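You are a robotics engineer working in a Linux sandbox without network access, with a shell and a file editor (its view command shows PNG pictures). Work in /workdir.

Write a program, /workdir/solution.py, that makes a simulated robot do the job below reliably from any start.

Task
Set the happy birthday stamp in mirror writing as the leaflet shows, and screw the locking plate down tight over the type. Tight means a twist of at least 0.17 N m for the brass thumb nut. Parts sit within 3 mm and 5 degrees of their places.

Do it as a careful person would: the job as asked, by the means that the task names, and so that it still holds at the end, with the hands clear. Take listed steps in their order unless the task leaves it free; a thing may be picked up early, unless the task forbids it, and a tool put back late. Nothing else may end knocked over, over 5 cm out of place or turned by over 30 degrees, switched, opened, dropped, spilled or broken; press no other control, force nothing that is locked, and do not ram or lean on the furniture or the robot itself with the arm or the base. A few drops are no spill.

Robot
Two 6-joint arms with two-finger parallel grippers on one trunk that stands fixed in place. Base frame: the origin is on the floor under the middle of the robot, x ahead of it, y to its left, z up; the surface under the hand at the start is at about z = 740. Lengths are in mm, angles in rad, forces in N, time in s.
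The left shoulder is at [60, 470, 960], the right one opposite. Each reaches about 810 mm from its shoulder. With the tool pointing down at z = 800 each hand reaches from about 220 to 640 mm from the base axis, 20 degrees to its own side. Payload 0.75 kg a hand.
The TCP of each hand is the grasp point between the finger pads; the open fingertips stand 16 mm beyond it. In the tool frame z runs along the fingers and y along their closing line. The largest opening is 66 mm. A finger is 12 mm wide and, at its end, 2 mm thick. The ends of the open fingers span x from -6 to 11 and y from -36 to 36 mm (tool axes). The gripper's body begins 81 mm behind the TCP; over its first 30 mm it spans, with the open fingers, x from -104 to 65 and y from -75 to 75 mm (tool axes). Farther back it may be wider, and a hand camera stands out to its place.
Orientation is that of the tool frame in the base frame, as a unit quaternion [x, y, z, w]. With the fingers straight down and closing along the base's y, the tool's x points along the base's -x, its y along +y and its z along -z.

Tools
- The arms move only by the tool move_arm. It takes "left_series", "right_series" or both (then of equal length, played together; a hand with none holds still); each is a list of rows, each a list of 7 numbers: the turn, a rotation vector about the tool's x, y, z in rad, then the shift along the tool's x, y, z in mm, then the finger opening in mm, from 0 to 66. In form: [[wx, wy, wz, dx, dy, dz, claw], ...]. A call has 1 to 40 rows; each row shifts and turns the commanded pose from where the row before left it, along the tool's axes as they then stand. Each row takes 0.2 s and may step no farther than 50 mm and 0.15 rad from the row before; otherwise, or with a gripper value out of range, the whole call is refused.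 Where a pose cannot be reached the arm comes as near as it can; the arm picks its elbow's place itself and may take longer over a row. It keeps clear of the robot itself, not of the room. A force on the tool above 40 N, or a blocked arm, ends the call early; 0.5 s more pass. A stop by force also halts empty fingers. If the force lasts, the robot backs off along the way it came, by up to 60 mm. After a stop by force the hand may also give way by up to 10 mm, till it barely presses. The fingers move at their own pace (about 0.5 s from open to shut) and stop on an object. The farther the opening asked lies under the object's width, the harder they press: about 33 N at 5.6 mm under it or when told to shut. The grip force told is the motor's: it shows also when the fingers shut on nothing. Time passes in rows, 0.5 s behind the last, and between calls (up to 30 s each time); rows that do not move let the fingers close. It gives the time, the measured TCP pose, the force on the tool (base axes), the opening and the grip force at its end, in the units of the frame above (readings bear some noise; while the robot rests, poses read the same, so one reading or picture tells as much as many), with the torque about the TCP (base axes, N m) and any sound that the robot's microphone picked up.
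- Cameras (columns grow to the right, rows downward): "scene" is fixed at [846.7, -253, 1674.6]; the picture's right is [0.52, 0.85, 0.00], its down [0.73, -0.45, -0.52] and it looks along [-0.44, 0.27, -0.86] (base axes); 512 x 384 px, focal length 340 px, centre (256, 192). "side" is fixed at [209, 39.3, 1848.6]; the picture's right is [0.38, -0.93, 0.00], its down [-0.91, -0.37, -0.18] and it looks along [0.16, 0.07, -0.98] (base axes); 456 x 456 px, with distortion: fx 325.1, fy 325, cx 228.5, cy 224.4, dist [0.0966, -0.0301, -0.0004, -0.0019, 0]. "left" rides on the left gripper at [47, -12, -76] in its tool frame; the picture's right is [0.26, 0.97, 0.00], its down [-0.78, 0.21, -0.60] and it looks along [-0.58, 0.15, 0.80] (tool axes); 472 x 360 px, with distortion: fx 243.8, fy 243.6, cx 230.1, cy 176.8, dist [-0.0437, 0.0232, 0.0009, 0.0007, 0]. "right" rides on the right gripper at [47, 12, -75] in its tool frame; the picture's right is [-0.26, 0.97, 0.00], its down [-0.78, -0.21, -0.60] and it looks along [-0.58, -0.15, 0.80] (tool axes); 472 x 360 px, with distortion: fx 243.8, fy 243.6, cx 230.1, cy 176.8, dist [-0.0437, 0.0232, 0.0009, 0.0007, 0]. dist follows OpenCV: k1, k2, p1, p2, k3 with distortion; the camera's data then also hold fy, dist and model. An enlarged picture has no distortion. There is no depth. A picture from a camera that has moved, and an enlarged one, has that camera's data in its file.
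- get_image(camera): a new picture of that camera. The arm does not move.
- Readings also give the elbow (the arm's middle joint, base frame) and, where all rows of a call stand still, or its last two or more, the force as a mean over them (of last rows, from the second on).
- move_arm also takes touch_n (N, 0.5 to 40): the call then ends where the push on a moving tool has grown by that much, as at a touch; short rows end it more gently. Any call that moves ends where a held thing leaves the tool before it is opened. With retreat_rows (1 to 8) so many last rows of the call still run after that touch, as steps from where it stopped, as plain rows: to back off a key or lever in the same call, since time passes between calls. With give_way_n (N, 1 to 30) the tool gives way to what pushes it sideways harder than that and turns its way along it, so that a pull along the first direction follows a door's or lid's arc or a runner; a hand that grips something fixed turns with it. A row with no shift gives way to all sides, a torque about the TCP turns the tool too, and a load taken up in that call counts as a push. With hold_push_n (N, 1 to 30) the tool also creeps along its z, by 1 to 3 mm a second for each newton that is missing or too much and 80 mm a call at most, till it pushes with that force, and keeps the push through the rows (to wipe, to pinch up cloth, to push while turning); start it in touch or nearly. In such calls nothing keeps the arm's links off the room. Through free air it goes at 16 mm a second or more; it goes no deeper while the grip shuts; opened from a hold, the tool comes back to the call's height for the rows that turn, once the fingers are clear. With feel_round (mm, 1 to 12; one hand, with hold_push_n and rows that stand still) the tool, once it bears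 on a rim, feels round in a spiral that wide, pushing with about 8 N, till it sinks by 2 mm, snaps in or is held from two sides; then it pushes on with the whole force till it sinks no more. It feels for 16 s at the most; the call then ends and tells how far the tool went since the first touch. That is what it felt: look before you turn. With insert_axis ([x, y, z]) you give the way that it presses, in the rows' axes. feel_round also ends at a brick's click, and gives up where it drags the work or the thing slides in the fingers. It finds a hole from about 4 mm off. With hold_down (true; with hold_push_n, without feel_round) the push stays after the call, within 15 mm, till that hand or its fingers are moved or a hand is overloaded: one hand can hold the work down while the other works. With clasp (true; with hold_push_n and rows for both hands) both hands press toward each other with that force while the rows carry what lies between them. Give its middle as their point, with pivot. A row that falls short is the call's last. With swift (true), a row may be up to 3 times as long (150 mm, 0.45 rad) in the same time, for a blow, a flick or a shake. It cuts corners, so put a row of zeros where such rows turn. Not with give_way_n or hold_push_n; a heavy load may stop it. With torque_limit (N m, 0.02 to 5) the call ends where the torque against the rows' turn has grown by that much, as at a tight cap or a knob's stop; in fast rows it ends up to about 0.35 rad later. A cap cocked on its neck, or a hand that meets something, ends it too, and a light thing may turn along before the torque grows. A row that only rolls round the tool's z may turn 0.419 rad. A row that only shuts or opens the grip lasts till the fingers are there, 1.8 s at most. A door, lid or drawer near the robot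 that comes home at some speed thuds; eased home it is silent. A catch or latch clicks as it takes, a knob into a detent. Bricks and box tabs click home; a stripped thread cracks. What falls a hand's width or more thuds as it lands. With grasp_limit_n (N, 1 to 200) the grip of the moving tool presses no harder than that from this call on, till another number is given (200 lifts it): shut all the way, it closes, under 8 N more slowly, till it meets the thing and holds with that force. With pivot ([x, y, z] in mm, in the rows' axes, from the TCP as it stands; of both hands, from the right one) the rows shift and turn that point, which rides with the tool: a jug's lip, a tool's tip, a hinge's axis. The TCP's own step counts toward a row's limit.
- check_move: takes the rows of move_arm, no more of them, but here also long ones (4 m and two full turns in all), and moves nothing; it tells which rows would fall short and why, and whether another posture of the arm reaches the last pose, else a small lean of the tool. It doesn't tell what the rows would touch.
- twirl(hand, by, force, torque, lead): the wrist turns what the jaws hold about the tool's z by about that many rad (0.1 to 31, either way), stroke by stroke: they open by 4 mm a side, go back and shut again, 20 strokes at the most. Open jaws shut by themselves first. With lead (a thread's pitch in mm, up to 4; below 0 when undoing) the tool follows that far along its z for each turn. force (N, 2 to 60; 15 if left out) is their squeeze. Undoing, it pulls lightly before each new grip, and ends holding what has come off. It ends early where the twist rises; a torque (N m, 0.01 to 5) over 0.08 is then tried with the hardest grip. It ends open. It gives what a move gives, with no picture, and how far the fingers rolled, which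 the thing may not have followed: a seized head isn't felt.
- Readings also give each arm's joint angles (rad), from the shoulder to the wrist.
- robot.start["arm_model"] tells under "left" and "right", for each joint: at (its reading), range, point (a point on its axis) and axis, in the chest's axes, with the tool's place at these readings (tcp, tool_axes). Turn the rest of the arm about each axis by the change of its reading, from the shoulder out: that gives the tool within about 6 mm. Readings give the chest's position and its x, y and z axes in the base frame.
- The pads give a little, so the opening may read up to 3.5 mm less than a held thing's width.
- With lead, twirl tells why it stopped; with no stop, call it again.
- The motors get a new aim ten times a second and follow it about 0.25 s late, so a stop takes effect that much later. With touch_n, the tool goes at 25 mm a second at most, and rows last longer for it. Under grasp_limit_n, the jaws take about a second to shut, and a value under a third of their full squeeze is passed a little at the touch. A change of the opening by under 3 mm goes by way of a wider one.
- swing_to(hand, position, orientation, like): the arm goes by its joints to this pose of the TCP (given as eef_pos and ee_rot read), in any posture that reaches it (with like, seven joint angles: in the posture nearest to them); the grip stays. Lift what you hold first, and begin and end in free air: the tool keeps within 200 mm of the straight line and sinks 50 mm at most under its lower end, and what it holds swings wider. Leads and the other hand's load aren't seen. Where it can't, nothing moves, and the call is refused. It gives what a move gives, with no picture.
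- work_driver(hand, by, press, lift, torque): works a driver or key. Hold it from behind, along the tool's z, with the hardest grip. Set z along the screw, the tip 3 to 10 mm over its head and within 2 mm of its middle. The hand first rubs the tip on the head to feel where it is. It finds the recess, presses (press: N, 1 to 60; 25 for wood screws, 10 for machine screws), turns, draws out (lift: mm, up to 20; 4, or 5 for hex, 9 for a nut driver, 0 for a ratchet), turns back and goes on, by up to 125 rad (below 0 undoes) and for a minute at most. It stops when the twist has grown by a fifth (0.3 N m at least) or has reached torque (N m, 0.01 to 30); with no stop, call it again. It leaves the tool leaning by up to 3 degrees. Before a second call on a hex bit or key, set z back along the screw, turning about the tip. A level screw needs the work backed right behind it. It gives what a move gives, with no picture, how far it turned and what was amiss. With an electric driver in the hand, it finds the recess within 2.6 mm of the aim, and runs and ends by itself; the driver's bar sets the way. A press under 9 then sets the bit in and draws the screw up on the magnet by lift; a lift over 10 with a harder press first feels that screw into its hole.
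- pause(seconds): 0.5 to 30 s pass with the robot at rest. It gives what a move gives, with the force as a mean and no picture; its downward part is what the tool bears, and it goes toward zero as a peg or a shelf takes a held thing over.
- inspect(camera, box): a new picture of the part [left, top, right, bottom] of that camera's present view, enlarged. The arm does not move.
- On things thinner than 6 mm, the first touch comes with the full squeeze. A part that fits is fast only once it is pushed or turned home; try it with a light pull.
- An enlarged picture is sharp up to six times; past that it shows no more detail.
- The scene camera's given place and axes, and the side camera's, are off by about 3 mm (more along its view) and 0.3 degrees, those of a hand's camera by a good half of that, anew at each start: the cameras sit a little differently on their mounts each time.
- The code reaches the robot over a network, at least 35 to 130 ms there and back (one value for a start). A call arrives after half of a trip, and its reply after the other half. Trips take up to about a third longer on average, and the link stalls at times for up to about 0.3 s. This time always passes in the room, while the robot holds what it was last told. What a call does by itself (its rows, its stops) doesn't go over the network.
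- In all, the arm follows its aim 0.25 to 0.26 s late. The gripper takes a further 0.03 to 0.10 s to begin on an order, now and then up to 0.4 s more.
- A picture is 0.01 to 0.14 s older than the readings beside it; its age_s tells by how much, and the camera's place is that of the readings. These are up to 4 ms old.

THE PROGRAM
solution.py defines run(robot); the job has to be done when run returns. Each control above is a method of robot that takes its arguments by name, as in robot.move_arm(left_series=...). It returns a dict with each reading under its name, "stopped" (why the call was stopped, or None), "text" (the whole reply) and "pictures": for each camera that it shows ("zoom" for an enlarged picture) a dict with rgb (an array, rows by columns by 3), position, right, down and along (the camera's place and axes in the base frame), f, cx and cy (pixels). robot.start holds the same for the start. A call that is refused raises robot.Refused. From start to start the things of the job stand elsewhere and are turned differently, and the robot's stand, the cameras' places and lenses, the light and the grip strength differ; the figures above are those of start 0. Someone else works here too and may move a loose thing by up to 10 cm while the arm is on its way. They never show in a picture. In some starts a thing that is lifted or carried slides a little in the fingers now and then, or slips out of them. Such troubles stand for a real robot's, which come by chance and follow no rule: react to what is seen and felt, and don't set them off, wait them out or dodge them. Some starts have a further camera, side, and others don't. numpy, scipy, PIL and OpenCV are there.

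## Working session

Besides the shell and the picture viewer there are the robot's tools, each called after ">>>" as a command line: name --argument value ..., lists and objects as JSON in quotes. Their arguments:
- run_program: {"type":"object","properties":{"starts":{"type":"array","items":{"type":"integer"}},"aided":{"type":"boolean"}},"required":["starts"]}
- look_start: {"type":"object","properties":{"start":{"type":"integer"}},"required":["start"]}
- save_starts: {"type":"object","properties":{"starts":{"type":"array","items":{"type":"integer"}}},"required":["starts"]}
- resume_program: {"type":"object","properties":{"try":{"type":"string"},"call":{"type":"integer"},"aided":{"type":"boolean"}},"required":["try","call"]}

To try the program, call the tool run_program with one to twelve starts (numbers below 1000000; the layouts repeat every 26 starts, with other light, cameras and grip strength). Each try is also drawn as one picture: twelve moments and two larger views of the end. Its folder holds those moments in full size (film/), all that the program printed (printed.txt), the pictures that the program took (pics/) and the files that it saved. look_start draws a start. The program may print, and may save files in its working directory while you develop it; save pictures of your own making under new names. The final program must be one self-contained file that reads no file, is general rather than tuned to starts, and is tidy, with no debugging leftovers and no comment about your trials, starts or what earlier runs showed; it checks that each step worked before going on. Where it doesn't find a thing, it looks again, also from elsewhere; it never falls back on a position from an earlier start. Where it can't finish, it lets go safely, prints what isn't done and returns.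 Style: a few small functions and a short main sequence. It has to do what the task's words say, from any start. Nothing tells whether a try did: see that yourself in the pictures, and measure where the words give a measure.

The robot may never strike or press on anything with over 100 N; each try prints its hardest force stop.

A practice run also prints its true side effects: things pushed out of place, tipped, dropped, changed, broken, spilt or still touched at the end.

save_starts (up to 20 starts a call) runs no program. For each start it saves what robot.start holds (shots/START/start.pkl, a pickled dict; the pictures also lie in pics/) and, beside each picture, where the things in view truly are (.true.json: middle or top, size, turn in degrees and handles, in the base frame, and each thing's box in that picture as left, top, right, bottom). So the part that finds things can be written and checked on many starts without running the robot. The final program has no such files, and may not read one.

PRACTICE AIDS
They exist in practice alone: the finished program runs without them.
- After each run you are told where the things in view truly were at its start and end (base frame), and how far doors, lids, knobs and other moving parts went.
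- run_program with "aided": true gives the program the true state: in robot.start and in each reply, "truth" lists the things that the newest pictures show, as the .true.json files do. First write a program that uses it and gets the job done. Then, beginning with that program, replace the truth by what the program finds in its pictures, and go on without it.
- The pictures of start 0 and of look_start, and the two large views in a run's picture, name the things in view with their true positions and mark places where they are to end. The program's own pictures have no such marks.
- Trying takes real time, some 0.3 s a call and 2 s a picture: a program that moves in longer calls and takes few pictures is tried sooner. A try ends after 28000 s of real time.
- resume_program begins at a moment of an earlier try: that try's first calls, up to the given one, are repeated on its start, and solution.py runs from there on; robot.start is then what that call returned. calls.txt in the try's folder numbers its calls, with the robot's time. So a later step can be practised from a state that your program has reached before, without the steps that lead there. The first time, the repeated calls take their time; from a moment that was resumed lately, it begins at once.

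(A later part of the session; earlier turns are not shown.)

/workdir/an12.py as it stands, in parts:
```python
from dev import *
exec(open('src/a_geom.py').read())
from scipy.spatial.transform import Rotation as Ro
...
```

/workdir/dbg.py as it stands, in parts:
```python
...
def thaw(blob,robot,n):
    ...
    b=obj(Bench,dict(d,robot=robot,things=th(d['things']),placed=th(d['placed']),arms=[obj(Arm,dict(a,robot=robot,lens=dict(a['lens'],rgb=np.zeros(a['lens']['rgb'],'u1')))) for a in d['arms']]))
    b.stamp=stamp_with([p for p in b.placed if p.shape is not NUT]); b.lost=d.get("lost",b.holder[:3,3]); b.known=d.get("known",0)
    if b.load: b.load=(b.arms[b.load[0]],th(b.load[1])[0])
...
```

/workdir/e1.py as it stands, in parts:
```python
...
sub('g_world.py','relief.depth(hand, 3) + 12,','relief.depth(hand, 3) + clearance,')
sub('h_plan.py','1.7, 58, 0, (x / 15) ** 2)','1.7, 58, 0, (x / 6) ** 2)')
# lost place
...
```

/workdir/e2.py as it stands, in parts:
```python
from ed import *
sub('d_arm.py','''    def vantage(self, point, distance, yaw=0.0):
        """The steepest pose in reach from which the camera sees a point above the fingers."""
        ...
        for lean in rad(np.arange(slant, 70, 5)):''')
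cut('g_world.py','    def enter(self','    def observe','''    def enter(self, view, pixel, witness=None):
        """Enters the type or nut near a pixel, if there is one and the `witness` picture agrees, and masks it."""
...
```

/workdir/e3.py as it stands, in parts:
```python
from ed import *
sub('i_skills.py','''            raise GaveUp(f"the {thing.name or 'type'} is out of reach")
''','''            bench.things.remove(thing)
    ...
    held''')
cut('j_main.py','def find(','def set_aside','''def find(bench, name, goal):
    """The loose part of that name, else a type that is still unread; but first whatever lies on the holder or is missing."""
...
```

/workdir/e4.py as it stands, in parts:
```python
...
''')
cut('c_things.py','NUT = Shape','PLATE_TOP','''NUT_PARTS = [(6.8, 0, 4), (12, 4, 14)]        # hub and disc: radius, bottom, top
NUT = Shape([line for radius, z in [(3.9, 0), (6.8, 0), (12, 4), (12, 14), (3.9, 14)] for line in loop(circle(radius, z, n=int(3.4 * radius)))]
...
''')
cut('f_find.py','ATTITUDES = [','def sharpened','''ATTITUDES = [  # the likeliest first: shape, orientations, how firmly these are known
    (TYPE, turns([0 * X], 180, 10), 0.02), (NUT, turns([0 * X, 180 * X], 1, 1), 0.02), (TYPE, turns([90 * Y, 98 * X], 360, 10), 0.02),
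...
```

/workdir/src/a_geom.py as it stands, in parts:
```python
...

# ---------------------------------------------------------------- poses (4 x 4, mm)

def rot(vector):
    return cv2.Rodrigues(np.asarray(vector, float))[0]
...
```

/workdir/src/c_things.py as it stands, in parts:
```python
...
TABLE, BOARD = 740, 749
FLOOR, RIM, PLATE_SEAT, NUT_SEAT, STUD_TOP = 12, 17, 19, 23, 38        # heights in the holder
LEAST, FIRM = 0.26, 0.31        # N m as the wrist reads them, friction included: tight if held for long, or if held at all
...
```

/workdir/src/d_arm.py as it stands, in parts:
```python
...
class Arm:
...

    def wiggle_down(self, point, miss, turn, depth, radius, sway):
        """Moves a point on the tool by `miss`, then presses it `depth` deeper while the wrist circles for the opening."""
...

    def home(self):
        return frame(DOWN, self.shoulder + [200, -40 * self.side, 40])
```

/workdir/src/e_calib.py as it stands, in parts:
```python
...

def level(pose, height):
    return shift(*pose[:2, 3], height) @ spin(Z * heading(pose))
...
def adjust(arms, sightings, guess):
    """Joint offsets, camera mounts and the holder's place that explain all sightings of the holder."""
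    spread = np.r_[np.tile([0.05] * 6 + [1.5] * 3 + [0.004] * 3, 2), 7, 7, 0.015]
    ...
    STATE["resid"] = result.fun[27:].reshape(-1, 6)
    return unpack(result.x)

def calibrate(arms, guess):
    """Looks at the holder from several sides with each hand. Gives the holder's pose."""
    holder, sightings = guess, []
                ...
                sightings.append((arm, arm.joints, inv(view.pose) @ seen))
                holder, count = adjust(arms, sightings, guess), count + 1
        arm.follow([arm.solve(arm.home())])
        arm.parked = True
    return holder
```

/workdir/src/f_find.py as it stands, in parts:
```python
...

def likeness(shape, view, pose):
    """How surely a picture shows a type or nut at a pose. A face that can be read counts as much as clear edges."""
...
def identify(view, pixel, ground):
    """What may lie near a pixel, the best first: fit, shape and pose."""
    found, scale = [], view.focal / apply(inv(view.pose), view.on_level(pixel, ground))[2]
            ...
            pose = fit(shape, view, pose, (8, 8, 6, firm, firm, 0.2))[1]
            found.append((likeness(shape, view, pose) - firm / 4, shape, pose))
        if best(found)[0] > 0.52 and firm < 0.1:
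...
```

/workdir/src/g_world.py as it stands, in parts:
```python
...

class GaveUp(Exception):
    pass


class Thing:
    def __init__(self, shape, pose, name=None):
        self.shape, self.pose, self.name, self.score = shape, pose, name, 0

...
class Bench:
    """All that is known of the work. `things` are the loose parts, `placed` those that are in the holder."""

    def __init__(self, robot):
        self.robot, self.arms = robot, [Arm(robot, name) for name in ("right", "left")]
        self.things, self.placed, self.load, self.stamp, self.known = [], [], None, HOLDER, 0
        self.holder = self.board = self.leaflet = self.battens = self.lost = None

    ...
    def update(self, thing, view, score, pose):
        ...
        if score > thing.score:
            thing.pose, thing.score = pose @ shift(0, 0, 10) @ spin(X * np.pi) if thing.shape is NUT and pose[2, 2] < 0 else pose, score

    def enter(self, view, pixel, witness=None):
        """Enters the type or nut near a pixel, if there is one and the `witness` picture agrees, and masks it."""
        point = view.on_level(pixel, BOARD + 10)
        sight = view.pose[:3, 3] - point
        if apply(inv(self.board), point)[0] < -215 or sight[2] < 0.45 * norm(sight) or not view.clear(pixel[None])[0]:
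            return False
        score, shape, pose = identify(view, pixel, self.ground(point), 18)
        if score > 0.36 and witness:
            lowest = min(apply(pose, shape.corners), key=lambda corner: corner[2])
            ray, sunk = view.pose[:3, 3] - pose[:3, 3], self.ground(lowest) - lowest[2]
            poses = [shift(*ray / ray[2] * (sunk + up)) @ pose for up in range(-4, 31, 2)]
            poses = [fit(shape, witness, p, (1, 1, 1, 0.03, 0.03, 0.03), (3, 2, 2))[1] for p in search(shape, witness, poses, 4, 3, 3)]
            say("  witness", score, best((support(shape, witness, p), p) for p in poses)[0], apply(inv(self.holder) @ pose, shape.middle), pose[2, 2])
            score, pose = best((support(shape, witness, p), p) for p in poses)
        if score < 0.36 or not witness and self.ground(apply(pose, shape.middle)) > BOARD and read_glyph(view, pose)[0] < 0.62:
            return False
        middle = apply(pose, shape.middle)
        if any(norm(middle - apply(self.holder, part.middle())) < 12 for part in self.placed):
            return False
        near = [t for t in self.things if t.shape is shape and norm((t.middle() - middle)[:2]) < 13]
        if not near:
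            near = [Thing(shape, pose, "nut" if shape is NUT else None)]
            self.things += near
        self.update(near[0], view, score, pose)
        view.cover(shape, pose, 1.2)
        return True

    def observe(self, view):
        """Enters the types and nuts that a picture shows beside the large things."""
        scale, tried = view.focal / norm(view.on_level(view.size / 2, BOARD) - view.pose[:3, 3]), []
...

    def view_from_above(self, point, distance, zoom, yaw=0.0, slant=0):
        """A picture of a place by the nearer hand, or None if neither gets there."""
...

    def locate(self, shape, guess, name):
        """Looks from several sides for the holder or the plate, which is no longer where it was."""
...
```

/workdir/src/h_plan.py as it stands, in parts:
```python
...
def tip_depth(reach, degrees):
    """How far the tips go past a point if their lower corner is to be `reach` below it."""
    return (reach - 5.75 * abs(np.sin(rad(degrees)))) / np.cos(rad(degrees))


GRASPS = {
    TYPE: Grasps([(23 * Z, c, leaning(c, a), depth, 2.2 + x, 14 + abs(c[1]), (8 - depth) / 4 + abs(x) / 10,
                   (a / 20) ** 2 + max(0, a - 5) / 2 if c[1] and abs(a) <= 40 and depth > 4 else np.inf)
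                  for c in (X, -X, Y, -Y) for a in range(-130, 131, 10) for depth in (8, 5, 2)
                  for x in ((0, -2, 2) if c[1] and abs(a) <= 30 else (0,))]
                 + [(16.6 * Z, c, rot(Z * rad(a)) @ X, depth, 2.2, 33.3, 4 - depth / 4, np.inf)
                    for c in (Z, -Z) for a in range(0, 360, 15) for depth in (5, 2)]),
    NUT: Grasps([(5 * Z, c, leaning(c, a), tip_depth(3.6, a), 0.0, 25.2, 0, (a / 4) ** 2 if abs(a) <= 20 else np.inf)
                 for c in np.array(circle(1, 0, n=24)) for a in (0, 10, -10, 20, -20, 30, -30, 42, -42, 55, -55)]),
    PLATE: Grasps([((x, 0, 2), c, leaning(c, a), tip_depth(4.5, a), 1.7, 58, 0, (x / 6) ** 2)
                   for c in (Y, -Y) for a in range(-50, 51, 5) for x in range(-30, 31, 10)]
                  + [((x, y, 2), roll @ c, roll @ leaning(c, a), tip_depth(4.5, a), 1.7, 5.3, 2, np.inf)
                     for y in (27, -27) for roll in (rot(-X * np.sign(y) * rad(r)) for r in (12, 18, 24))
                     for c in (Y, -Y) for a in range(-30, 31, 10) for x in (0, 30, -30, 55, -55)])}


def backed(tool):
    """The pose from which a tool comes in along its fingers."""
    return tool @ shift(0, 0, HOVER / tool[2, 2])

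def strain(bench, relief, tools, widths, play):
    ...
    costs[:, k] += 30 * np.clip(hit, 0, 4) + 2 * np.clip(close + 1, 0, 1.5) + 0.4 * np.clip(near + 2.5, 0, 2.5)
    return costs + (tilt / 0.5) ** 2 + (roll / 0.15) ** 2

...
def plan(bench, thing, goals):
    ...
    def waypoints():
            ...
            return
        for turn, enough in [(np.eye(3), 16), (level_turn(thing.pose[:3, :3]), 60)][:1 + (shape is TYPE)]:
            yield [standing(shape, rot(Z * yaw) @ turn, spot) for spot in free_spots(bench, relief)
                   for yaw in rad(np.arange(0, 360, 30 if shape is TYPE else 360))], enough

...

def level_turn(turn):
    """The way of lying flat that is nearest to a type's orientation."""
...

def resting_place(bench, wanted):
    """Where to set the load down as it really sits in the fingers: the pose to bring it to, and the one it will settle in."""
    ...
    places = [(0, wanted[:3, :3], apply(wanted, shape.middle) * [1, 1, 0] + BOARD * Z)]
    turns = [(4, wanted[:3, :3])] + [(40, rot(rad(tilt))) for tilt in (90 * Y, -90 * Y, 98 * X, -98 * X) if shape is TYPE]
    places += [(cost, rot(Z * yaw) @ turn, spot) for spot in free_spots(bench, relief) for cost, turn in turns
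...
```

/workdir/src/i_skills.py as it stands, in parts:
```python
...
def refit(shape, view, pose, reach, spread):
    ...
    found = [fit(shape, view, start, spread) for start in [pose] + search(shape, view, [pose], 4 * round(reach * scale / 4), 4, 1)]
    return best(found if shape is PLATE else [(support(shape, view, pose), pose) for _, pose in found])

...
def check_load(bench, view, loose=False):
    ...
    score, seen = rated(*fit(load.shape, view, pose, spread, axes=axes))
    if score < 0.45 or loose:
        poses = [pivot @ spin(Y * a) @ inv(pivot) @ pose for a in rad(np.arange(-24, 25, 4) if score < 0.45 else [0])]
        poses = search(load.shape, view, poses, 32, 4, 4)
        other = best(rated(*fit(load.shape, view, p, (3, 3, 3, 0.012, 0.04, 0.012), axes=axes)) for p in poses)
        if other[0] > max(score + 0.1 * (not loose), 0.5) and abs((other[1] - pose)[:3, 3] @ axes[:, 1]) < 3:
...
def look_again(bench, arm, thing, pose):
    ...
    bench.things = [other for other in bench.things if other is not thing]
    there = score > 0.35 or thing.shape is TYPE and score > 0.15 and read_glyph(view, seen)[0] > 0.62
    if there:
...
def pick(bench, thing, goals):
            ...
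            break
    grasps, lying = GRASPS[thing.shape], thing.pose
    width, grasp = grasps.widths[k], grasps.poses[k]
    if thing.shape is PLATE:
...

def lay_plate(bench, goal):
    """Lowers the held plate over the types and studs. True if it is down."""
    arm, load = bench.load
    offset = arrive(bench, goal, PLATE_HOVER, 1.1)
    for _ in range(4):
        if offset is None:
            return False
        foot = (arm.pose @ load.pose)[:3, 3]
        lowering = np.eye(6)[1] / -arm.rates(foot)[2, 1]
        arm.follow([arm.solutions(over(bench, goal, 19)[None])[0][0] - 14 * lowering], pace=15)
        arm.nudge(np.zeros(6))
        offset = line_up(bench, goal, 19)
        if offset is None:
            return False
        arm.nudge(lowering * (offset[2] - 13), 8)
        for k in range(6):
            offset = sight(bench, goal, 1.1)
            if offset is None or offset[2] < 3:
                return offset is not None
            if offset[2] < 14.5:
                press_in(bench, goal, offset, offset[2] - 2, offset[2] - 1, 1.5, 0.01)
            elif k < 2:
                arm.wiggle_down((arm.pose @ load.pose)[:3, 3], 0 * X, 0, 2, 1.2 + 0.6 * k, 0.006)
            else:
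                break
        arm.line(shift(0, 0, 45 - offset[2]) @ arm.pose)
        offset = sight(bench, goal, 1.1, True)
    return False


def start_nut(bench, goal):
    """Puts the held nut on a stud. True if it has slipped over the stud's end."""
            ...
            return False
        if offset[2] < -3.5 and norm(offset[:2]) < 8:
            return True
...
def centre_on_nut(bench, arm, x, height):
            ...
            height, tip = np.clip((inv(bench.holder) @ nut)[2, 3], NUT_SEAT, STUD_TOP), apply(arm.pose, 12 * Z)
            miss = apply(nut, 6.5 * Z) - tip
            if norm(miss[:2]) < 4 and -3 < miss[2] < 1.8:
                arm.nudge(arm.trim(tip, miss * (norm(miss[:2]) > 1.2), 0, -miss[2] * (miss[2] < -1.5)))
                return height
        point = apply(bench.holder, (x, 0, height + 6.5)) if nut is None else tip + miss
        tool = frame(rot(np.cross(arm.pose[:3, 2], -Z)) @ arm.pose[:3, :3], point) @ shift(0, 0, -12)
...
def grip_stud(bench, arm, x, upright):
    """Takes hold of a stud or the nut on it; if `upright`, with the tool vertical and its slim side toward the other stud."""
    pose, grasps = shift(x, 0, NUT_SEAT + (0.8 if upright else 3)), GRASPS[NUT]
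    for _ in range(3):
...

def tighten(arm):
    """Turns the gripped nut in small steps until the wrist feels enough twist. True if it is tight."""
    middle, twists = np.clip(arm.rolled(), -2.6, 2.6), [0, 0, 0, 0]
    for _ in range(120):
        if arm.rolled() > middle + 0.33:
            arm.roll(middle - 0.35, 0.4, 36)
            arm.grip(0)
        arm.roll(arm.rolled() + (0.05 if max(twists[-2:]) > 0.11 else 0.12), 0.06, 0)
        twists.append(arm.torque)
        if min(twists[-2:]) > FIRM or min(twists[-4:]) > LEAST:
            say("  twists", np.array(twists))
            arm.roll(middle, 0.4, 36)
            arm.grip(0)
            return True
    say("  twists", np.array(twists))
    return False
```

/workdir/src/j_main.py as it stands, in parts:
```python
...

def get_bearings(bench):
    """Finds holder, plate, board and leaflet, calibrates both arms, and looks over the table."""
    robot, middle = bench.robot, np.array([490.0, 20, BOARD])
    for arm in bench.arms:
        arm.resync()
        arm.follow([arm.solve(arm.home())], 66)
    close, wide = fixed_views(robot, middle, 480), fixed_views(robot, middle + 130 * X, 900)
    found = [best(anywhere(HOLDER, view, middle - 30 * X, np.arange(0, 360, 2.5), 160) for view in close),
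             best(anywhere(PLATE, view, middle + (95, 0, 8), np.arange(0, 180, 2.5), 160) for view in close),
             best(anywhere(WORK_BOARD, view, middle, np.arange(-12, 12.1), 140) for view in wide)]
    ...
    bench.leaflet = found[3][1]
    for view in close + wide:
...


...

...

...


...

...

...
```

```bash
cd /workdir && cat > e5.py <<'EOF'
from ed import *
# ---- world
sub('g_world.py','self.things, self.placed, self.load, self.stamp, self.known = [], [], None, HOLDER, 0',
 'self.things, self.placed, self.doubts, self.load, self.stamp, self.known = [], [], [], None, HOLDER, 0')
sub('g_world.py','self.holder = self.board = self.leaflet = self.battens = self.lost = None','self.holder = self.board = self.leaflet = self.battens = self.lost = self.origin = None')
sub('g_world.py','"""All that is known of the work. `things` are the loose parts, `placed` those that are in the holder."""',
 '"""All that is known of the work: loose `things`, parts `placed` in the holder, and `doubts`, where something may lie."""')
sub('g_world.py','thing.pose, thing.score = pose @ shift(0, 0, 10) @ spin(X * np.pi) if thing.shape is NUT and pose[2, 2] < 0 else pose, score','thing.pose, thing.score = pose, score')
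cut('g_world.py','    def enter(self','    def observe(','''    def enter(self, view, pixel, witness=None):
        """Enters the type or nut near a pixel, if there is one, and masks it. An unclear one needs a `witness` picture."""
        point = view.on_level(pixel, BOARD + 10)
        sight = view.pose[:3, 3] - point
        if apply(inv(self.board), point)[0] < -215 or sight[2] < 0.45 * norm(sight) or not view.clear(pixel[None])[0]:
            return False
        found = [(score, pose, shape) for score, pose, shape in identify(view, pixel, self.ground(point))[:6] if score > 0.25]
        if witness:
            found = [(*cross_check(shape, pose, view, witness, self.ground), shape) for _, pose, shape in found]
            say("  witness", *[f"{s:.2f} {'N' if h is NUT else 'T'}{np.degrees(np.arccos(p[2, 2])):.0f}" for s, p, h in found if s], point.round())
        if best(found)[0] < 0.3:
            return False
        score, pose, shape = best(found)
        middle = apply(pose, shape.middle)
        if any(norm(middle - apply(self.holder, part.middle())) < 12 for part in self.placed):
            return False
        plain = score > 0.42 and self.ground(middle) <= BOARD and not leans(pose)
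        if witness or plain or shape is TYPE and read_glyph(view, pose)[0] > 0.62:
            near = [t for t in self.things if t.shape is shape and norm((t.middle() - middle)[:2]) < 13]
            if not near:
                near = [Thing(shape, pose, "nut" if shape is NUT else None)]
                self.things += near
            self.update(near[0], view, score, pose)
        else:
            self.doubts.append(middle)
        view.cover(shape, pose, 1.2)
        return True

''')
cut('g_world.py','    def view_from_above(','    def locate(','''    def view_from_above(self, point, distance, zoom, yaw=0.0, slant=0, aside=0):
        """A picture of a place by the nearer hand, or None if neither gets there."""
        for arm in sorted(self.arms, key=lambda arm: norm(arm.shoulder - point)):
            pose = arm.vantage(point - rot(Z * yaw) @ Y * aside * arm.side, distance, yaw, slant)
            if pose is not None:
                self.travel(arm, pose, None if self.load else 66)
                return self.look_at(arm, point, zoom)
        return None

    def visit(self, point, yaw=0.0):
        view = self.view_from_above(point, 300, 2.4, yaw)
        if view:
            self.observe(view)

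    def examine(self, points, yaw=0.0):
        """Looks from two sides for what lies at some places near each other."""
        views = [self.view_from_above(np.mean(points, 0), 230, 2.2, yaw, 0, aside) for aside in (0, 105)]
        if all(views):
            for view, part in itertools.product(views, self.placed):
                if part.shape is not PLATE:
                    view.cover(part.shape, self.holder @ part.pose, 1.2)
            for point in points:
                self.enter(views[0], views[0].project(point), views[1])
            for view in views:
                note("examine", view, [(t.shape, t.pose) for t in self.things])

    def comb(self, pose, height):
        """Looks for a part that lies on or against the holder or the plate."""
        for x in (-64, 64):
            places = itertools.product(range(x - 56, x + 57, 28), (-42, -14, 14, 42), [height])
            self.examine(apply(pose, list(places)), heading(pose) % np.pi - np.pi / 2)

    def clear_doubts(self):
        examined = []
        while self.doubts:
            point = self.doubts.pop()
            if all(norm((point - other)[:2]) > 18 for other in examined + [thing.middle() for thing in self.things]):
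                examined.append(point)
                say("doubt", point.round())
                self.examine([point])

    def look_round(self, done):
        """Looks at more and more places, from where a part was last seen outward, until `done()`."""
        lost = np.r_[self.lost[:2], BOARD + 15]
        tiles = sorted(self.tiles(), key=lambda tile: norm(tile - lost))
        looks = [(self.visit, point) for point in [lost] + tiles]
        looks.insert(1 if self.ground(lost) > BOARD else 6, (self.comb, self.holder, RIM + 5))
        looks.insert(8, (self.comb, self.battens, 10))
        for look, *place in looks + [(self.visit, tile + (45, 60, 0), 1.2) for tile in tiles]:
            self.clear_doubts()
            if done():
                return
            say("look round", look.__name__)
            look(*place)

''')
sub('f_find.py','the best first: fit, shape and pose."""','the best first: fit, pose and shape."""')
sub('f_find.py','- firm / 4, shape, pose))','- firm / 4, pose, shape))')
sub('f_find.py','def likeness(','''def leans(pose):
    return 0.2 < abs(pose[2, 2]) < 0.98


def likeness(''')
# ---- plans
cut('h_plan.py','GRASPS = {','def backed','''GRASPS = {
    TYPE: Grasps([(23 * Z, c, leaning(c, a), depth, 2.2 + x, 14 + abs(c[1]), (8 - depth) / 4 + abs(x) / 10,
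                   (a / 20) ** 2 + max(0, a - 5) / 2 if c[1] and abs(a) <= 40 and depth > 4 else np.inf)
                  for c in (X, -X, Y, -Y) for a in range(-170, 181, 10) if c[0] or abs(a) <= 130 for depth in (8, 5, 2)
                  for x in ((0, -2, 2) if c[1] and abs(a) <= 30 else (0,))]
                 + [(16.6 * Z, c, rot(Z * rad(a)) @ X, depth, 2.2, 33.3, 4 - depth / 4, np.inf)
                    for c in (Z, -Z) for a in range(0, 360, 15) for depth in (5, 2)]),
    NUT: Grasps([(9 * Z, c, leaning(c, a), np.clip(tip_depth(6.5 if abs(a) < 90 else 3.5, a), 2.5, 7), 0.0, 24.4, 0,
                  (a / 4) ** 2 if abs(a) <= 20 else np.inf)
                 for c in np.array(circle(1, 0, n=24)) for a in np.outer((1, -1), (0, 10, 20, 30, 42, 55, 80, 125, 140, 170)).flat]),
    PLATE: Grasps([((x, 0, 2), c, leaning(c, a), tip_depth(6.3, a), 1.7, 58, 0, (x / 6) ** 2)
                   for c in (Y, -Y) for a in range(-50, 51, 5) for x in range(-30, 31, 10)]
                  + [((x, y, 2), roll @ c, roll @ leaning(c, a), tip_depth(5.5, a), 1.7, 5.3, 2, np.inf)
                     for y in (27, -27) for roll in (rot(-X * np.sign(y) * rad(r)) for r in (12, 18, 24))
                     for c in (Y, -Y) for a in range(-30, 31, 10) for x in (0, 30, -30, 55, -55)])}


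''')
sub('h_plan.py','/ np.cos(rad(degrees))','/ abs(np.cos(rad(degrees)))')
sub('h_plan.py','''    return costs + (tilt / 0.5)''','''    costs[:, k[relief.depth(points[:, len(FINGER_POINTS):], 2) > 0]] = np.inf
    return costs + (tilt / 0.5)''')
sub('h_plan.py','''[(np.eye(3), 16), (level_turn(thing.pose[:3, :3]), 60)][:1 + (shape is TYPE)]:
            yield [standing(shape, rot(Z * yaw) @ turn, spot) for spot in free_spots(bench, relief)
                   for yaw in rad(np.arange(0, 360, 30 if shape is TYPE else 360))], enough''',
'''(np.eye(3), 16), (max(SIDEWAYS[shape], key=lambda flat: flat[2] @ thing.pose[2, :3]), 60):
            yield [standing(shape, rot(Z * yaw) @ turn, spot) for spot in free_spots(bench, relief)
                   for yaw in rad(np.arange(0, 360, 30))], enough''')
cut('h_plan.py','def level_turn','def resting_place','')
sub('h_plan.py','[(40, rot(rad(tilt))) for tilt in (90 * Y, -90 * Y, 98 * X, -98 * X) if shape is TYPE]','[(40, turn) for turn in SIDEWAYS[shape]]')
sub('h_plan.py','''

def backed''','''
SIDEWAYS = {TYPE: [rot(rad(tilt)) for tilt in (90 * Y, -90 * Y, 98 * X, -98 * X)], NUT: [rot(90 * rad(way)) for way in circle(1, 0, n=12)]}


def backed''')
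# ---- skills
sub('i_skills.py','[(support(shape, view, pose), pose) for _, pose in found]','[(likeness(shape, view, pose), pose) for _, pose in found]')
sub('i_skills.py','there = score > 0.35 or thing.shape is TYPE and score > 0.15 and read_glyph(view, seen)[0] > 0.62','there = score > (0.23 if leans(pose) else 0.35)')
sub('i_skills.py','''    if score < 0.45 or loose:
        poses = [pivot @ spin(Y * a) @ inv(pivot) @ pose for a in rad(np.arange(-24, 25, 4) if score < 0.45 else [0])]
''','''    if score < 0.45 or loose:
        angles = np.arange(-24, 25, 1.5 if load.shape is PLATE else 4) if score < 0.45 else [0]
        poses = [pivot @ spin(Y * angle) @ inv(pivot) @ pose for angle in rad(angles)]
''')
sub('i_skills.py','''    grasps, lying = GRASPS[thing.shape], thing.pose
''','''    grasps, lying, bench.origin = GRASPS[thing.shape], thing.pose, thing.pose
''')
cut('i_skills.py','def lay_plate','def start_nut','''def lay_plate(bench, goal):
    """Lowers the held plate over the types and studs; lifts it and begins anew where it sticks. True if it is down."""
    arm, load = bench.load
    offset, gate = arrive(bench, goal, PLATE_HOVER, 1.1), TYPE_TOP - 2 - goal[2, 3]
    for _ in range(6):
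        if offset is None:
            return False
        lowering = np.eye(6)[1] / -arm.rates((arm.pose @ load.pose)[:3, 3])[2, 1]
        arm.follow([arm.solutions(over(bench, goal, gate)[None])[0][0] - 10 * lowering], pace=15)
        arm.nudge(np.zeros(6))
        offset = line_up(bench, goal, gate)
        if offset is None:
            return False
        ease, stuck = arm.aim - arm.joints, 0
        arm.nudge(lowering * (offset[2] - gate + 2), 5)
        offset = sight(bench, goal, 1.1)
        while offset is not None and offset[2] > 2.5 and stuck < 4:
            height, through = offset[2], offset[2] + goal[2, 3] < STUD_TOP - 4
            press_in(bench, goal, offset, height, height + 2 if through else 6, 1.3 + 0.4 * stuck, 0.006 + 0.002 * stuck)
            arm.relax(ease)
            offset = sight(bench, goal, 1.1)
            stuck = stuck + 1 if offset is not None and offset[2] > height - 2 else 0
        if offset is None or offset[2] < 4.5:
            return offset is not None
        arm.line(shift(0, 0, gate + 22 - offset[2]) @ arm.pose)
        offset = sight(bench, goal, 1.1, True)
    return False


''')
sub('i_skills.py','if offset[2] < -3.5 and norm(offset[:2]) < 8:','if offset[2] < -3.5 and norm(offset[:2]) < 4.5:')
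sub('i_skills.py','''            miss = apply(nut, 6.5 * Z) - tip
            if norm(miss[:2]) < 4 and -3 < miss[2] < 1.8:''','''            miss = apply(nut, 7 * Z) - tip
            if norm(miss[:2]) < 4 and -3 < miss[2] < 1.8 + np.clip(height - NUT_SEAT - 1.5, 0, 3):''')
sub('i_skills.py','(x, 0, height + 6.5)','(x, 0, height + 7)')
sub('i_skills.py','(0.8 if upright else 3)','(0.8 if upright else 2)')
sub('d_arm.py','    def wiggle_down(','''    def relax(self, ease):
        """Stops pressing: the aims come to where the joints are, but for `ease`, by which they differ in free air."""
        self.way = np.zeros(6)
        return self.play([self.joints + ease])

    def wiggle_down(''')
sub('c_things.py','FLOOR, RIM, PLATE_SEAT, NUT_SEAT, STUD_TOP = 12, 17, 19, 23, 38 ','FLOOR, RIM, PLATE_SEAT, NUT_SEAT, STUD_TOP, TYPE_TOP = 12, 17, 19, 23, 38, 45.5 ')
sub('j_main.py','turned(shift(0, 0, PLATE_SEAT + 2), 2)','turned(shift(0, 0, PLATE_SEAT + 3.5), 2)')
cut('j_main.py','    yaw = heading(arm.pose @ load.pose)\n','def sits','''    upright = standing(load.shape, rot(Z * heading(arm.pose @ load.pose)), free_spots(bench, bench.relief())[0])
    put_down(bench, bench.origin if load.shape is PLATE else upright)


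''')
EOF
python e5.py && sed -i 's/b.lost=d.get("lost",b.holder\[:3,3\]); b.known=d.get("known",0)/b.lost=d.get("lost",b.holder[:3,3]); b.known=d.get("known",0); b.doubts=d.get("doubts",[])/' dbg.py && ./mk.sh && python lint.py; cat an33.py
```

```text
undefined set()
from ck import *
b=load('029_start1')
p=[t for t in b.things if t.shape is PLATE][0]
G=GRASPS[PLATE]
P=pickle.load(open('plates.pkl','rb'))
P[99]=([510,-15],-90,shift(645,-15,757)@spin(Z*np.pi/2))
P[98]=([510,85],-90,shift(650,85,757)@spin(Z*np.pi/2))
for s,(h,yaw,pl) in P.items():
    b.holder=shift(min(h[0]+10,505),h[1],749)@spin(Z*rad(yaw)); p.pose=b.battens=level(pl,757); b.board=shift(*(pl[:2,3]-[95,0]),749); b.leaflet=shift(pl[0,3]+90,pl[1,3],749)@spin(-Y*rad(60))
    b.things=[p]
    goals=[b.holder@g for g in turned(shift(0,0,21),2)]
    txt=''
    for _ in range(3):
        t0=time.time();r=plan(b,p,goals); g=G.poses[r[3]]
        txt+=f" | {r[0]:.1f} {r[1].name} x{(g[:3,3]+12*g[:3,2])[0]:.0f} lean{np.degrees(np.arcsin(g[0,2])):.0f} roll{np.degrees(np.arcsin(g[2,1])):.0f} "+('' if r[5] else str(deg(inv(b.battens)@r[4])[[0,1,5]].round()))
        if r[5] or not np.isfinite(r[0]): break
        p.pose=r[4]
    print(s,pl[:2,3].round(),txt)
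```

```bash
cd /workdir && cat > e6.py <<'EOF'
from ed import *
sub('h_plan.py','3.5, a), 2.5, 7)','3.5, a), 1, 7)')
sub('d_arm.py','''    def home(self):
        return frame(DOWN, self.shoulder + [200, -40 * self.side, 40])''','''    def home(self):
        return frame(DOWN, self.shoulder + [200, -40 * self.side, 40])

    def go_home(self):
        """Parks the hand, which has to be high above the table."""
        self.follow([self.solve(self.home())], 66)
        self.parked = True''')
sub('e_calib.py','''        arm.follow([arm.solve(arm.home())])
        arm.parked = True
    return holder''','''        arm.go_home()
        if count < 3:
            return None
    return holder if misfit < 1.5 else None''')
sub('e_calib.py','holder, count = adjust(arms, sightings, guess), count + 1','(holder, misfit), count = adjust(arms, sightings, guess), count + 1')
sub('e_calib.py','''    return unpack(result.x)''','''    return unpack(result.x), np.sqrt(np.mean(result.fun[27:] ** 2))''')
sub('e_calib.py','''"""Joint offsets, camera mounts and the holder's place that explain all sightings of the holder."""''','''"""Sets the joint offsets and camera mounts that explain all sightings of the holder. Gives its pose and the misfit."""''')
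sub('e_calib.py','''Gives the holder's pose."""''','''Gives the holder's pose, or None if the sightings disagree."""''')
sub('e_calib.py','def level(','''def seek(arms, views, name, shape, middle, *where):
    """A large thing's pose in the fixed cameras' views; where these leave doubt, the hands look too."""
    score, pose = best(anywhere(shape, view, middle, *where) for view in views)
    for arm in arms:
        vantage = arm.vantage(middle, 420)
        if score < 0.45 and vantage is not None:
            arm.follow([arm.solve(vantage)])
            score, pose = best([(score, pose), anywhere(shape, arm.look(middle, 1), middle, *where)])
            arm.go_home()
    say("seek", name, score, pose is None or deg(pose))
    if score < 0.3:
        raise GaveUp(f"the {name} is not to be seen")
    return pose


def level(''')
sub('g_world.py','''class GaveUp(Exception):
    pass


''','')
sub('a_geom.py','''

# ---------------------------------------------------------------- poses''','''

class GaveUp(Exception):
    pass


# ---------------------------------------------------------------- poses''')
cut('j_main.py','def get_bearings','def find(','''def get_bearings(bench):
    """Finds holder, plate, board and leaflet, and calibrates both arms."""
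    robot, arms, middle = bench.robot, bench.arms, np.array([490.0, 20, BOARD])
    for arm in arms:
        arm.resync()
        arm.go_home()
    for _ in range(3):
        close, wide = fixed_views(robot, middle, 480), fixed_views(robot, middle + 130 * X, 900)
        holder = seek(arms, close, "holder", HOLDER, middle - 30 * X, np.arange(0, 360, 2.5), 160)
        plate = seek(arms, close, "plate", PLATE, middle + (95, 0, 8), np.arange(0, 180, 2.5), 160)
        board = level(seek(arms, wide, "board", WORK_BOARD, middle, np.arange(-12, 13), 140), BOARD)
        leaflet = seek(arms, wide, "leaflet", LEAFLET, apply(board, 200 * X), np.arange(-25, 26), 90, spin(-Y * rad(60)))
        bench.holder = calibrate(arms, level(holder, BOARD))
        if bench.holder is not None:
            error = shift(*(bench.holder - holder)[:2, 3], 0)
            bench.board, bench.battens, bench.leaflet = error @ board, error @ level(plate, BOARD + 8), error @ leaflet
            bench.things, bench.lost = [Thing(PLATE, bench.battens, "plate")], bench.holder[:3, 3]
            say("cal", deg(bench.holder), STATE["resid"].std(0), len(STATE["resid"]))
            return
    raise GaveUp("the hands do not see the holder clearly")


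def survey(bench):
    """Looks over the whole table for types and nuts."""
    for point in bench.tiles():
        bench.visit(point)
    bench.clear_doubts()
    say("survey", len(bench.things), *[f"{t.name}{t.middle().round().astype(int).tolist()}{np.degrees(np.arccos(t.pose[2, 2])):.0f}" for t in bench.things])


''')
cut('j_main.py','def mount(','def turned','''def mount(bench, name, goals, lower, seat):
    """Brings a part over one of its goals and `lower`s it there. True if it ends in its place, at the height `seat`."""
    checkpoint(bench)
    goal = fetch(bench, name, goals)
    arm, load = bench.load
    if lower(bench, goal):
        part, bench.load = Thing(load.shape, shift(*goal[:2, 3], seat), name), None
        let_go(arm, 5.5)
        if is_seated(bench, arm, part):
            bench.place(bench.placed + [part])
            return True
    elif bench.load:
        set_aside(bench)
    return False


''')
cut('j_main.py','def set_types','def studs','''def set_types(bench):
    """Fills the pockets in the leaflet's order, each step from the middle outward, until all types stand right."""
    pockets = iter(POCKETS)
    order = [pair for step in LEAFLET_STEPS for pair in sorted(zip(step, pockets), key=lambda pair: abs(pair[1][0]))]
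    for _ in range(40):
        empty = [(name, pocket) for name, pocket in order if all(norm(part.pose[:2, 3] - pocket) > 1 for part in bench.placed)]
        if empty:
            name, pocket = empty[0]
            seated = mount(bench, name, turned(shift(*pocket, FLOOR), 2 if name in SYMMETRIC else 1), insert, FLOOR)
            if not seated and bench.ground(bench.lost) > BOARD:
                proofread(bench)
        elif proofread(bench):
            return
    raise GaveUp("not all types stand in their pockets")


''')
cut('j_main.py','def lock(','def withdraw','''def cover(bench):
    """Lays the plate over the types, which are checked again whenever it had to be put back."""
    for _ in range(5):
        draw_near(bench)
        if mount(bench, "plate", turned(shift(0, 0, PLATE_SEAT + 3.5), 2), lay_plate, PLATE_SEAT):
            return
        if any(thing.shape is PLATE and bench.ground(thing.middle()) <= BOARD for thing in bench.things):
            set_types(bench)
    raise GaveUp("the plate would not go over the types")


def lock(bench):
    """Tightens the nuts by turns, each while the other hand holds the other, until neither gives any more."""
    draw_near(bench)
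    checkpoint(bench)
    for arm, x in studs(bench):
        grip_stud(bench, arm, x, True)
    before = False
    for arm in bench.arms * 5:
        firm = tighten(arm)
        spy_nuts(bench)
        if firm and before:
            probe(bench)
            return
        before = firm
    raise GaveUp("the nuts are not sure to be tight")


''')
cut('j_main.py','def withdraw',None,'''def withdraw(bench):
    """Puts down what is held, opens the hands and takes them away from the work."""
    with contextlib.suppress(GaveUp):
        if bench.load:
            set_aside(bench)
    busy = [arm for arm in bench.arms if not arm.parked]
    for arm in busy:
        arm.grip(min(66, arm.gap + 18))
    for arm in busy:
        arm.line(backed(arm.pose))
    bench.park()
''')
cut('i_skills.py','def tighten',None,'''def tighten(arm):
    """Turns the gripped nut in small steps until the wrist feels enough twist, and grips it anew. True if it did at once."""
    middle, twists = np.clip(arm.rolled(), -2.6, 2.6), []
    forces = []
    while len(twists) < 120 and min(twists[-2:] + [0] * (len(twists) < 2)) < FIRM and min(twists[-4:] + [0] * (len(twists) < 4)) < LEAST:
        if arm.rolled() > middle + 0.33:
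            arm.roll(middle - 0.35, 0.4, 36)
            arm.grip(0)
            forces.append("|")
        arm.roll(arm.rolled() + (0.05 if max(twists[-2:], default=0) > 0.11 else 0.1), 0.06, 0)
        twists.append(arm.torque)
        forces.append(f"{arm.torque * 100:.0f}({norm(STATE['last'][arm.name + '_contact_force'][:2]):.0f},{STATE['last'][arm.name + '_contact_force'][2]:.0f})")
    say("  twists", arm.name, *forces)
    arm.roll(middle, 0.4, 36)
    arm.grip(0)
    return len(twists) <= 5
''')
EOF
python e6.py && cat >> dbg.py <<'EOF'
def spy_nuts(bench):
    for arm,x in studs(bench):
        stud=bench.holder@shift(x,0,24); view=arm.look(stud[:3,3],1.2)
        score,nut=refit(NUT,view,stud,9,(3,3,3,0.02,0.02,0.01)); view.cover(NUT,nut,1); old=bench.holder
        track_holder(bench,view,stud[:3,3],turn=4.5); H=bench.holder; bench.holder=old
        sp,P=fit(PLATE,view,H@shift(0,0,19),(1,1,2,.02,.02,.01),(3,2,2))
        note("spy",view,[(NUT,nut),(PLATE,P)])
        say("  spy",arm.name,score,deg(inv(H)@nut)[:3],"plate end",sp,apply(inv(H)@P,(x,0,0))[2],"tip",apply(inv(nut)@arm.pose,16*Z))
def probe(bench):
    for arm in bench.arms:
        a=arm.rolled(); T=[]
        for k in range(1,15):
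            arm.roll(a-0.04*k,0.06,0); T.append(round(arm.torque*100))
        U=[]
        for k in range(13,-3,-1):
            arm.roll(a-0.04*k,0.06,0); U.append(round(arm.torque*100))
        say("  probe",arm.name,"back",T,"forth",U)
        arm.roll(a,0.4,36); arm.grip(0); tighten(arm)
EOF
cat > main.py <<'EOF'
@dev
def run(robot):
    bench=thaw(RESUME[0],robot,RESUME[1]) if RESUME else Bench(robot)
    try:
        if not RESUME: get_bearings(bench); survey(bench)
        if not any(p.shape is PLATE for p in bench.placed):
            set_types(bench)
            cover(bench)
        for x in STUDS:
            if not any(p.shape is NUT and p.pose[0,3]==x for p in bench.placed): screw_on(bench,x)
        lock(bench)
        print("DONE")
    except GaveUp as why:
        say("GAVEUP",why); print("GAVEUP",why)
    withdraw(bench)
EOF
./mk.sh && python lint.py && python an33.py | cut -c1-170
```

```text
undefined set()
0 [536. -15.]  | 23.5 right x11 lean40 roll0 
1 [645.  37.]  | 82.0 left x57 lean-30 roll-12 [15. 17. 19.] | 60.5 left x22 lean-40 roll0 
2 [585.  38.]  | 39.0 left x57 lean-10 roll-12 [15.  0. 19.] | 22.1 left x-11 lean-40 roll0 
3 [595.  31.]  | 40.4 left x57 lean-20 roll-12 [15. 17. 13.] | 23.0 left x-11 lean-40 roll0 
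4 [598.  36.]  | 39.4 left x57 lean-20 roll-12 [15. 17. 19.] | 22.0 left x-11 lean-40 roll0 
5 [541. -15.]  | 24.8 right x11 lean45 roll0 
6 [591.  34.]  | 39.5 left x57 lean-10 roll-12 [15. 17. 13.] | 22.3 left x-11 lean-40 roll0 
7 [590. -18.]  | 37.2 right x-57 lean20 roll12 [-15.  17. -19.] | 19.5 right x-12 lean40 roll0 
8 [578. -22.]  | 40.0 right x-57 lean20 roll12 [-15.   0. -19.] | 22.6 right x11 lean40 roll0 
9 [558. -26.]  | 21.4 right x-12 lean35 roll0 
10 [584. -14.]  | 41.4 right x-57 lean20 roll12 [-15.   0. -19.] | 23.9 right x11 lean40 roll0 
11 [580.  13.]  | 40.1 left x57 lean-20 roll-12 [15. 17. 13.] | 22.6 left x-11 lean-40 roll0 
12 [596. -14.]  | 46.3 left x57 lean-30 roll-12 [15. 17. 19.] | 26.6 left x9 lean-40 roll0 
13 [596. -16.]  | 42.1 right x-57 lean20 roll12 [-15.  17. -19.] | 23.1 right x11 lean40 roll0 
14 [590. -18.]  | 41.2 right x-57 lean20 roll12 [-15.  17. -13.] | 23.5 right x11 lean40 roll0 
15 [588. -10.]  | 52.6 right x-57 lean20 roll12 [-15.  17. -19.] | 34.8 right x-20 lean50 roll0 
16 [534.  -7.]  | 24.1 right x11 lean40 roll0 
17 [590.  85.]  | 33.8 left x31 lean-30 roll0 [15. 17. 13.] | 20.9 left x-11 lean-40 roll0 
18 [596.  31.]  | 40.6 left x57 lean-20 roll-12 [15. 17. 13.] | 23.1 left x-11 lean-40 roll0 
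19 [590.  79.]  | 34.3 left x31 lean-30 roll0 [15. 17. 13.] | 20.9 left x-11 lean-40 roll0 
99 [645. -15.]  | 104.5 right x-57 lean30 roll18 [-15.  17. -19.] | 77.4 right x-29 lean45 roll0 
98 [650.  85.]  | 69.8 left x57 lean-20 roll-12 [15. 17. 19.] | 50.9 left x12 lean-35 roll0 
```

```bash
cd /workdir && cat > an42.py <<'EOF'
from ck import *
import sys
for run in sys.argv[1:]:
    b=load(run,sorted(pickle.load(open(f'runs/{run}/points.pkl','rb')))[0]); old=[t for t in b.things if t.shape is not PLATE]
    b.things=[t for t in b.things if t.shape is PLATE]; b.placed=[]; b.stamp=HOLDER; b.doubts=[]
    t0=time.process_time(); n=0
    for l in log(run)[:41]:
        if l[0]=='observe':
            d=dict(l[1]); v=full(d); v.open[3:-3,3:-3]=1
            # fingers mask
            arm=min(b.arms,key=lambda a:norm(a.shoulder-v.on_level(v.size/2,760))); tool=v.pose@inv(arm.mount)
            for side, part in itertools.product((1, -1), FINGER): v.hide(apply(tool, (part + Y * 33.3) * [1, side, 1]))
            b.observe(v); LOG.clear(); n+=1
    new=[t for t in b.things if t.shape is not PLATE]
    ex=[]
    for p in b.doubts:
        if all(norm((p-o)[:2])>18 for o in ex+[t.middle() for t in b.things]): ex.append(p)
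    print(run,n,'cpu',round(time.process_time()-t0),'old',len(old),'new',len(new),'doubts',len(b.doubts),[p.round().tolist() for p in ex])
    print('   nuts',[(t.middle().round().tolist(),round(t.pose[2,2],2),round(float(t.score),2)) for t in new if t.shape is NUT],'types tilt',[round(np.degrees(np.arccos(t.pose[2,2]))) for t in new if t.shape is TYPE and t.pose[2,2]<.99])
    print('   lost',[(t.name,t.middle().round().tolist()) for t in old if all(norm((t.middle()-u.middle())[:2])>10 for u in new)],'extra',[(t.name,t.middle().round().tolist()) for t in new if all(norm((t.middle()-u.middle())[:2])>10 for u in old)])
EOF
(python an42.py 031_start1 031_start15 031_start7 031_start12 > o1.txt 2>&1 &  python an42.py $(ls runs | grep ^030) > o2.txt 2>&1; wait); cat o1.txt o2.txt
```

```text
031_start1 24 cpu 70 old 19 new 19 doubts 5 [[791.0, 197.0, 755.0], [780.0, 74.0, 750.0]]
   nuts [([463.0, -282.0, 753.0], np.float64(1.0), 0.96), ([573.0, 361.0, 751.0], np.float64(1.0), 0.97)] types tilt [89]
   lost [] extra []
031_start15 24 cpu 64 old 19 new 18 doubts 3 [[495.0, -364.0, 750.0], [686.0, -298.0, 765.0]]
   nuts [([393.0, 25.0, 755.0], np.float64(1.0), 0.95)] types tilt [98]
   lost [('nut', [498.0, -370.0, 743.0])] extra []
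031_start7 24 cpu 69 old 19 new 19 doubts 3 []
   nuts [([588.0, -172.0, 757.0], np.float64(1.0), 0.93), ([562.0, 163.0, 754.0], np.float64(1.0), 0.91)] types tilt [98, 90]
   lost [] extra []
031_start12 24 cpu 114 old 19 new 19 doubts 2 [[691.0, 158.0, 765.0]]
   nuts [([585.0, -182.0, 757.0], np.float64(1.0), 0.83), ([477.0, 180.0, 752.0], np.float64(1.0), 0.95)] types tilt []
   lost [] extra []
030_start0 24 cpu 95 old 19 new 19 doubts 3 [[630.0, 222.0, 757.0]]
   nuts [([349.0, -71.0, 754.0], np.float64(1.0), 0.98), ([308.0, -32.0, 754.0], np.float64(1.0), 0.95)] types tilt [26]
   lost [(None, [631.0, 222.0, 757.0])] extra [('T', [237.0, 457.0, 758.0])]
030_start1 24 cpu 64 old 19 new 19 doubts 4 [[337.0, -356.0, 748.0], [779.0, 73.0, 750.0]]
   nuts [([463.0, -284.0, 753.0], np.float64(1.0), 0.98), ([572.0, 359.0, 751.0], np.float64(1.0), 0.97)] types tilt [91]
   lost [] extra []
030_start12 24 cpu 106 old 19 new 19 doubts 2 [[692.0, 157.0, 764.0]]
   nuts [([586.0, -183.0, 758.0], np.float64(1.0), 0.85), ([477.0, 180.0, 752.0], np.float64(1.0), 0.95)] types tilt []
   lost [] extra []
030_start15 24 cpu 74 old 19 new 18 doubts 4 [[494.0, -361.0, 750.0], [690.0, -296.0, 754.0]]
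   nuts [([392.0, 25.0, 754.0], np.float64(1.0), 0.94)] types tilt [98]
   lost [('nut', [495.0, -368.0, 743.0])] extra []
030_start19 24 cpu 110 old 20 new 19 doubts 6 [[718.0, -90.0, 774.0]]
   nuts [([572.0, -231.0, 753.0], np.float64(1.0), 0.93), ([527.0, 254.0, 752.0], np.float64(1.0), 0.96)] types tilt [27]
   lost [(None, [299.0, 71.0, 766.0])] extra []
030_start7 24 cpu 66 old 19 new 19 doubts 4 []
   nuts [([587.0, -174.0, 757.0], np.float64(1.0), 0.91), ([563.0, 163.0, 755.0], np.float64(1.0), 0.92)] types tilt [90, 90]
   lost [] extra []
```

```bash
cd /workdir && sed -i 's/shift(0,0,21)/shift(0,0,22.5)/' an33.py && python an33.py | cut -c1-170 | awk 'NR%3==1' ; cat > an43.py <<'EOF'
from ck import *
ims=[]
for run in ('030_start0','030_start19','031_start15'):
    b=load(run,sorted(pickle.load(open(f'runs/{run}/points.pkl','rb')))[0]); old=[t for t in b.things if t.shape is not PLATE]
    tg=[t for t in old if leans(t.pose) or norm(t.middle()[:2]-[631,222])<8 or norm(t.middle()[:2]-[498,-370])<8]
    print(run,[(t.name,t.middle().round(),round(t.pose[2,2],2)) for t in tg])
    b.things=[t for t in b.things if t.shape is PLATE]; b.placed=[]; b.stamp=HOLDER; b.doubts=[]
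    upd=b.update
    def update(thing,view,score,pose):
        if leans(pose):
            print('  lean',thing.name,score,apply(pose,thing.shape.middle).round(),read_glyph(view,pose)[:2]); u=view.project(apply(pose,thing.shape.middle)).astype(int)
            im=np.pad(draw(view,[(thing.shape,pose)],3),((150,150),(150,150),(0,0))); ims.append(im[u[1]*3:u[1]*3+300,u[0]*3:u[0]*3+300])
        upd(thing,view,score,pose)
    b.update=update
    for l in log(run)[:41]:
        if l[0]=='observe':
            d=dict(l[1]); v=full(d); v.open[3:-3,3:-3]=1
            arm=min(b.arms,key=lambda a:norm(a.shoulder-v.on_level(v.size/2,760))); tool=v.pose@inv(arm.mount)
            for side, part in itertools.product((1, -1), FINGER): v.hide(apply(tool, (part + Y * 33.3) * [1, side, 1]))
            n=len(b.doubts); b.observe(v); LOG.clear()
            for p in b.doubts[n:]:
                if norm(p[:2]-[631,222])<12 or norm(p[:2]-[495,-364])<12:
                    u=v.project(p).astype(int); v.open[:]=1; r=identify(v,v.project(p),b.ground(p)); print('  doubt',p.round(),[(round(s,2),SNAME[h],round(q[2,2],2)) for s,q,h in r[:4]])
                    im=np.pad(draw(v,[(r[0][2],r[0][1])],3),((150,150),(150,150),(0,0))); ims.append(im[u[1]*3:u[1]*3+300,u[0]*3:u[0]*3+300])
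ims+=[np.zeros((300,300,3),'u1')]*(-len(ims)%4)
cv2.imwrite('v/a.png',np.vstack([np.hstack(ims[i:i+4]) for i in range(0,len(ims),4)]))
EOF
python an43.py
```

```text
0 [536. -15.]  | 8.1 right x-2 lean35 roll0 
3 [595.  31.]  | 25.4 left x57 lean-20 roll-12 [15. 17. 13.] | 7.9 left x-1 lean-35 roll0 
6 [591.  34.]  | 24.3 left x57 lean-10 roll-12 [15. 17. 13.] | 7.1 left x1 lean-30 roll0 
9 [558. -26.]  | 10.9 right x1 lean45 roll0 
12 [596. -14.]  | 34.9 left x57 lean-30 roll-12 [15. 17. 19.] | 15.3 left x9 lean-40 roll0 
15 [588. -10.]  | 41.0 right x-57 lean20 roll12 [-15.  17. -19.] | 23.2 right x-20 lean50 roll0 
18 [596.  31.]  | 25.1 left x57 lean-10 roll-12 [15. 17. 19.] | 7.0 left x-1 lean-35 roll0 
98 [650.  85.]  | 28.7 left x57 lean-20 roll-12 [15. 17. 19.] | 9.8 left x-1 lean-40 roll0 
030_start0 [(None, array([631., 222., 757.]), np.float64(0.23))]
  lean None 0.4442124880608446 [237. 457. 758.] (np.float32(0.6299955), 'T')
  doubt [630. 222. 757.] [(np.float64(0.6), 'TYPE', np.float64(0.28)), (np.float64(0.31), 'NUT', np.float64(0.01)), (np.float64(0.29), 'NUT', np.float64(0.36)), (np.float64(0.28), 'TYPE', np.float64(-0.94))]
030_start19 [(None, array([299.,  71., 766.]), np.float64(0.94))]
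  lean flower 0.5048082952475923 [401. 136. 768.] (np.float32(0.65990174), 'flower')
031_start15 [('nut', array([ 498., -370.,  743.]), np.float64(0.62))]
  doubt [ 495. -364.  750.] [(np.float64(0.22), 'NUT', np.float64(-1.0)), (np.float64(0.19), 'NUT', np.float64(1.0)), (np.float64(0.14), 'NUT', np.float64(0.96)), (np.float64(0.07), 'TYPE', np.float64(0.23))]
  doubt [ 497. -365.  746.] [(np.float64(0.16), 'NUT', np.float64(0.0)), (np.float64(0.15), 'NUT', np.float64(-1.0)), (np.float64(0.1), 'TYPE', np.float64(0.7)), (np.float64(0.1), 'TYPE', np.float64(0.69))]
```

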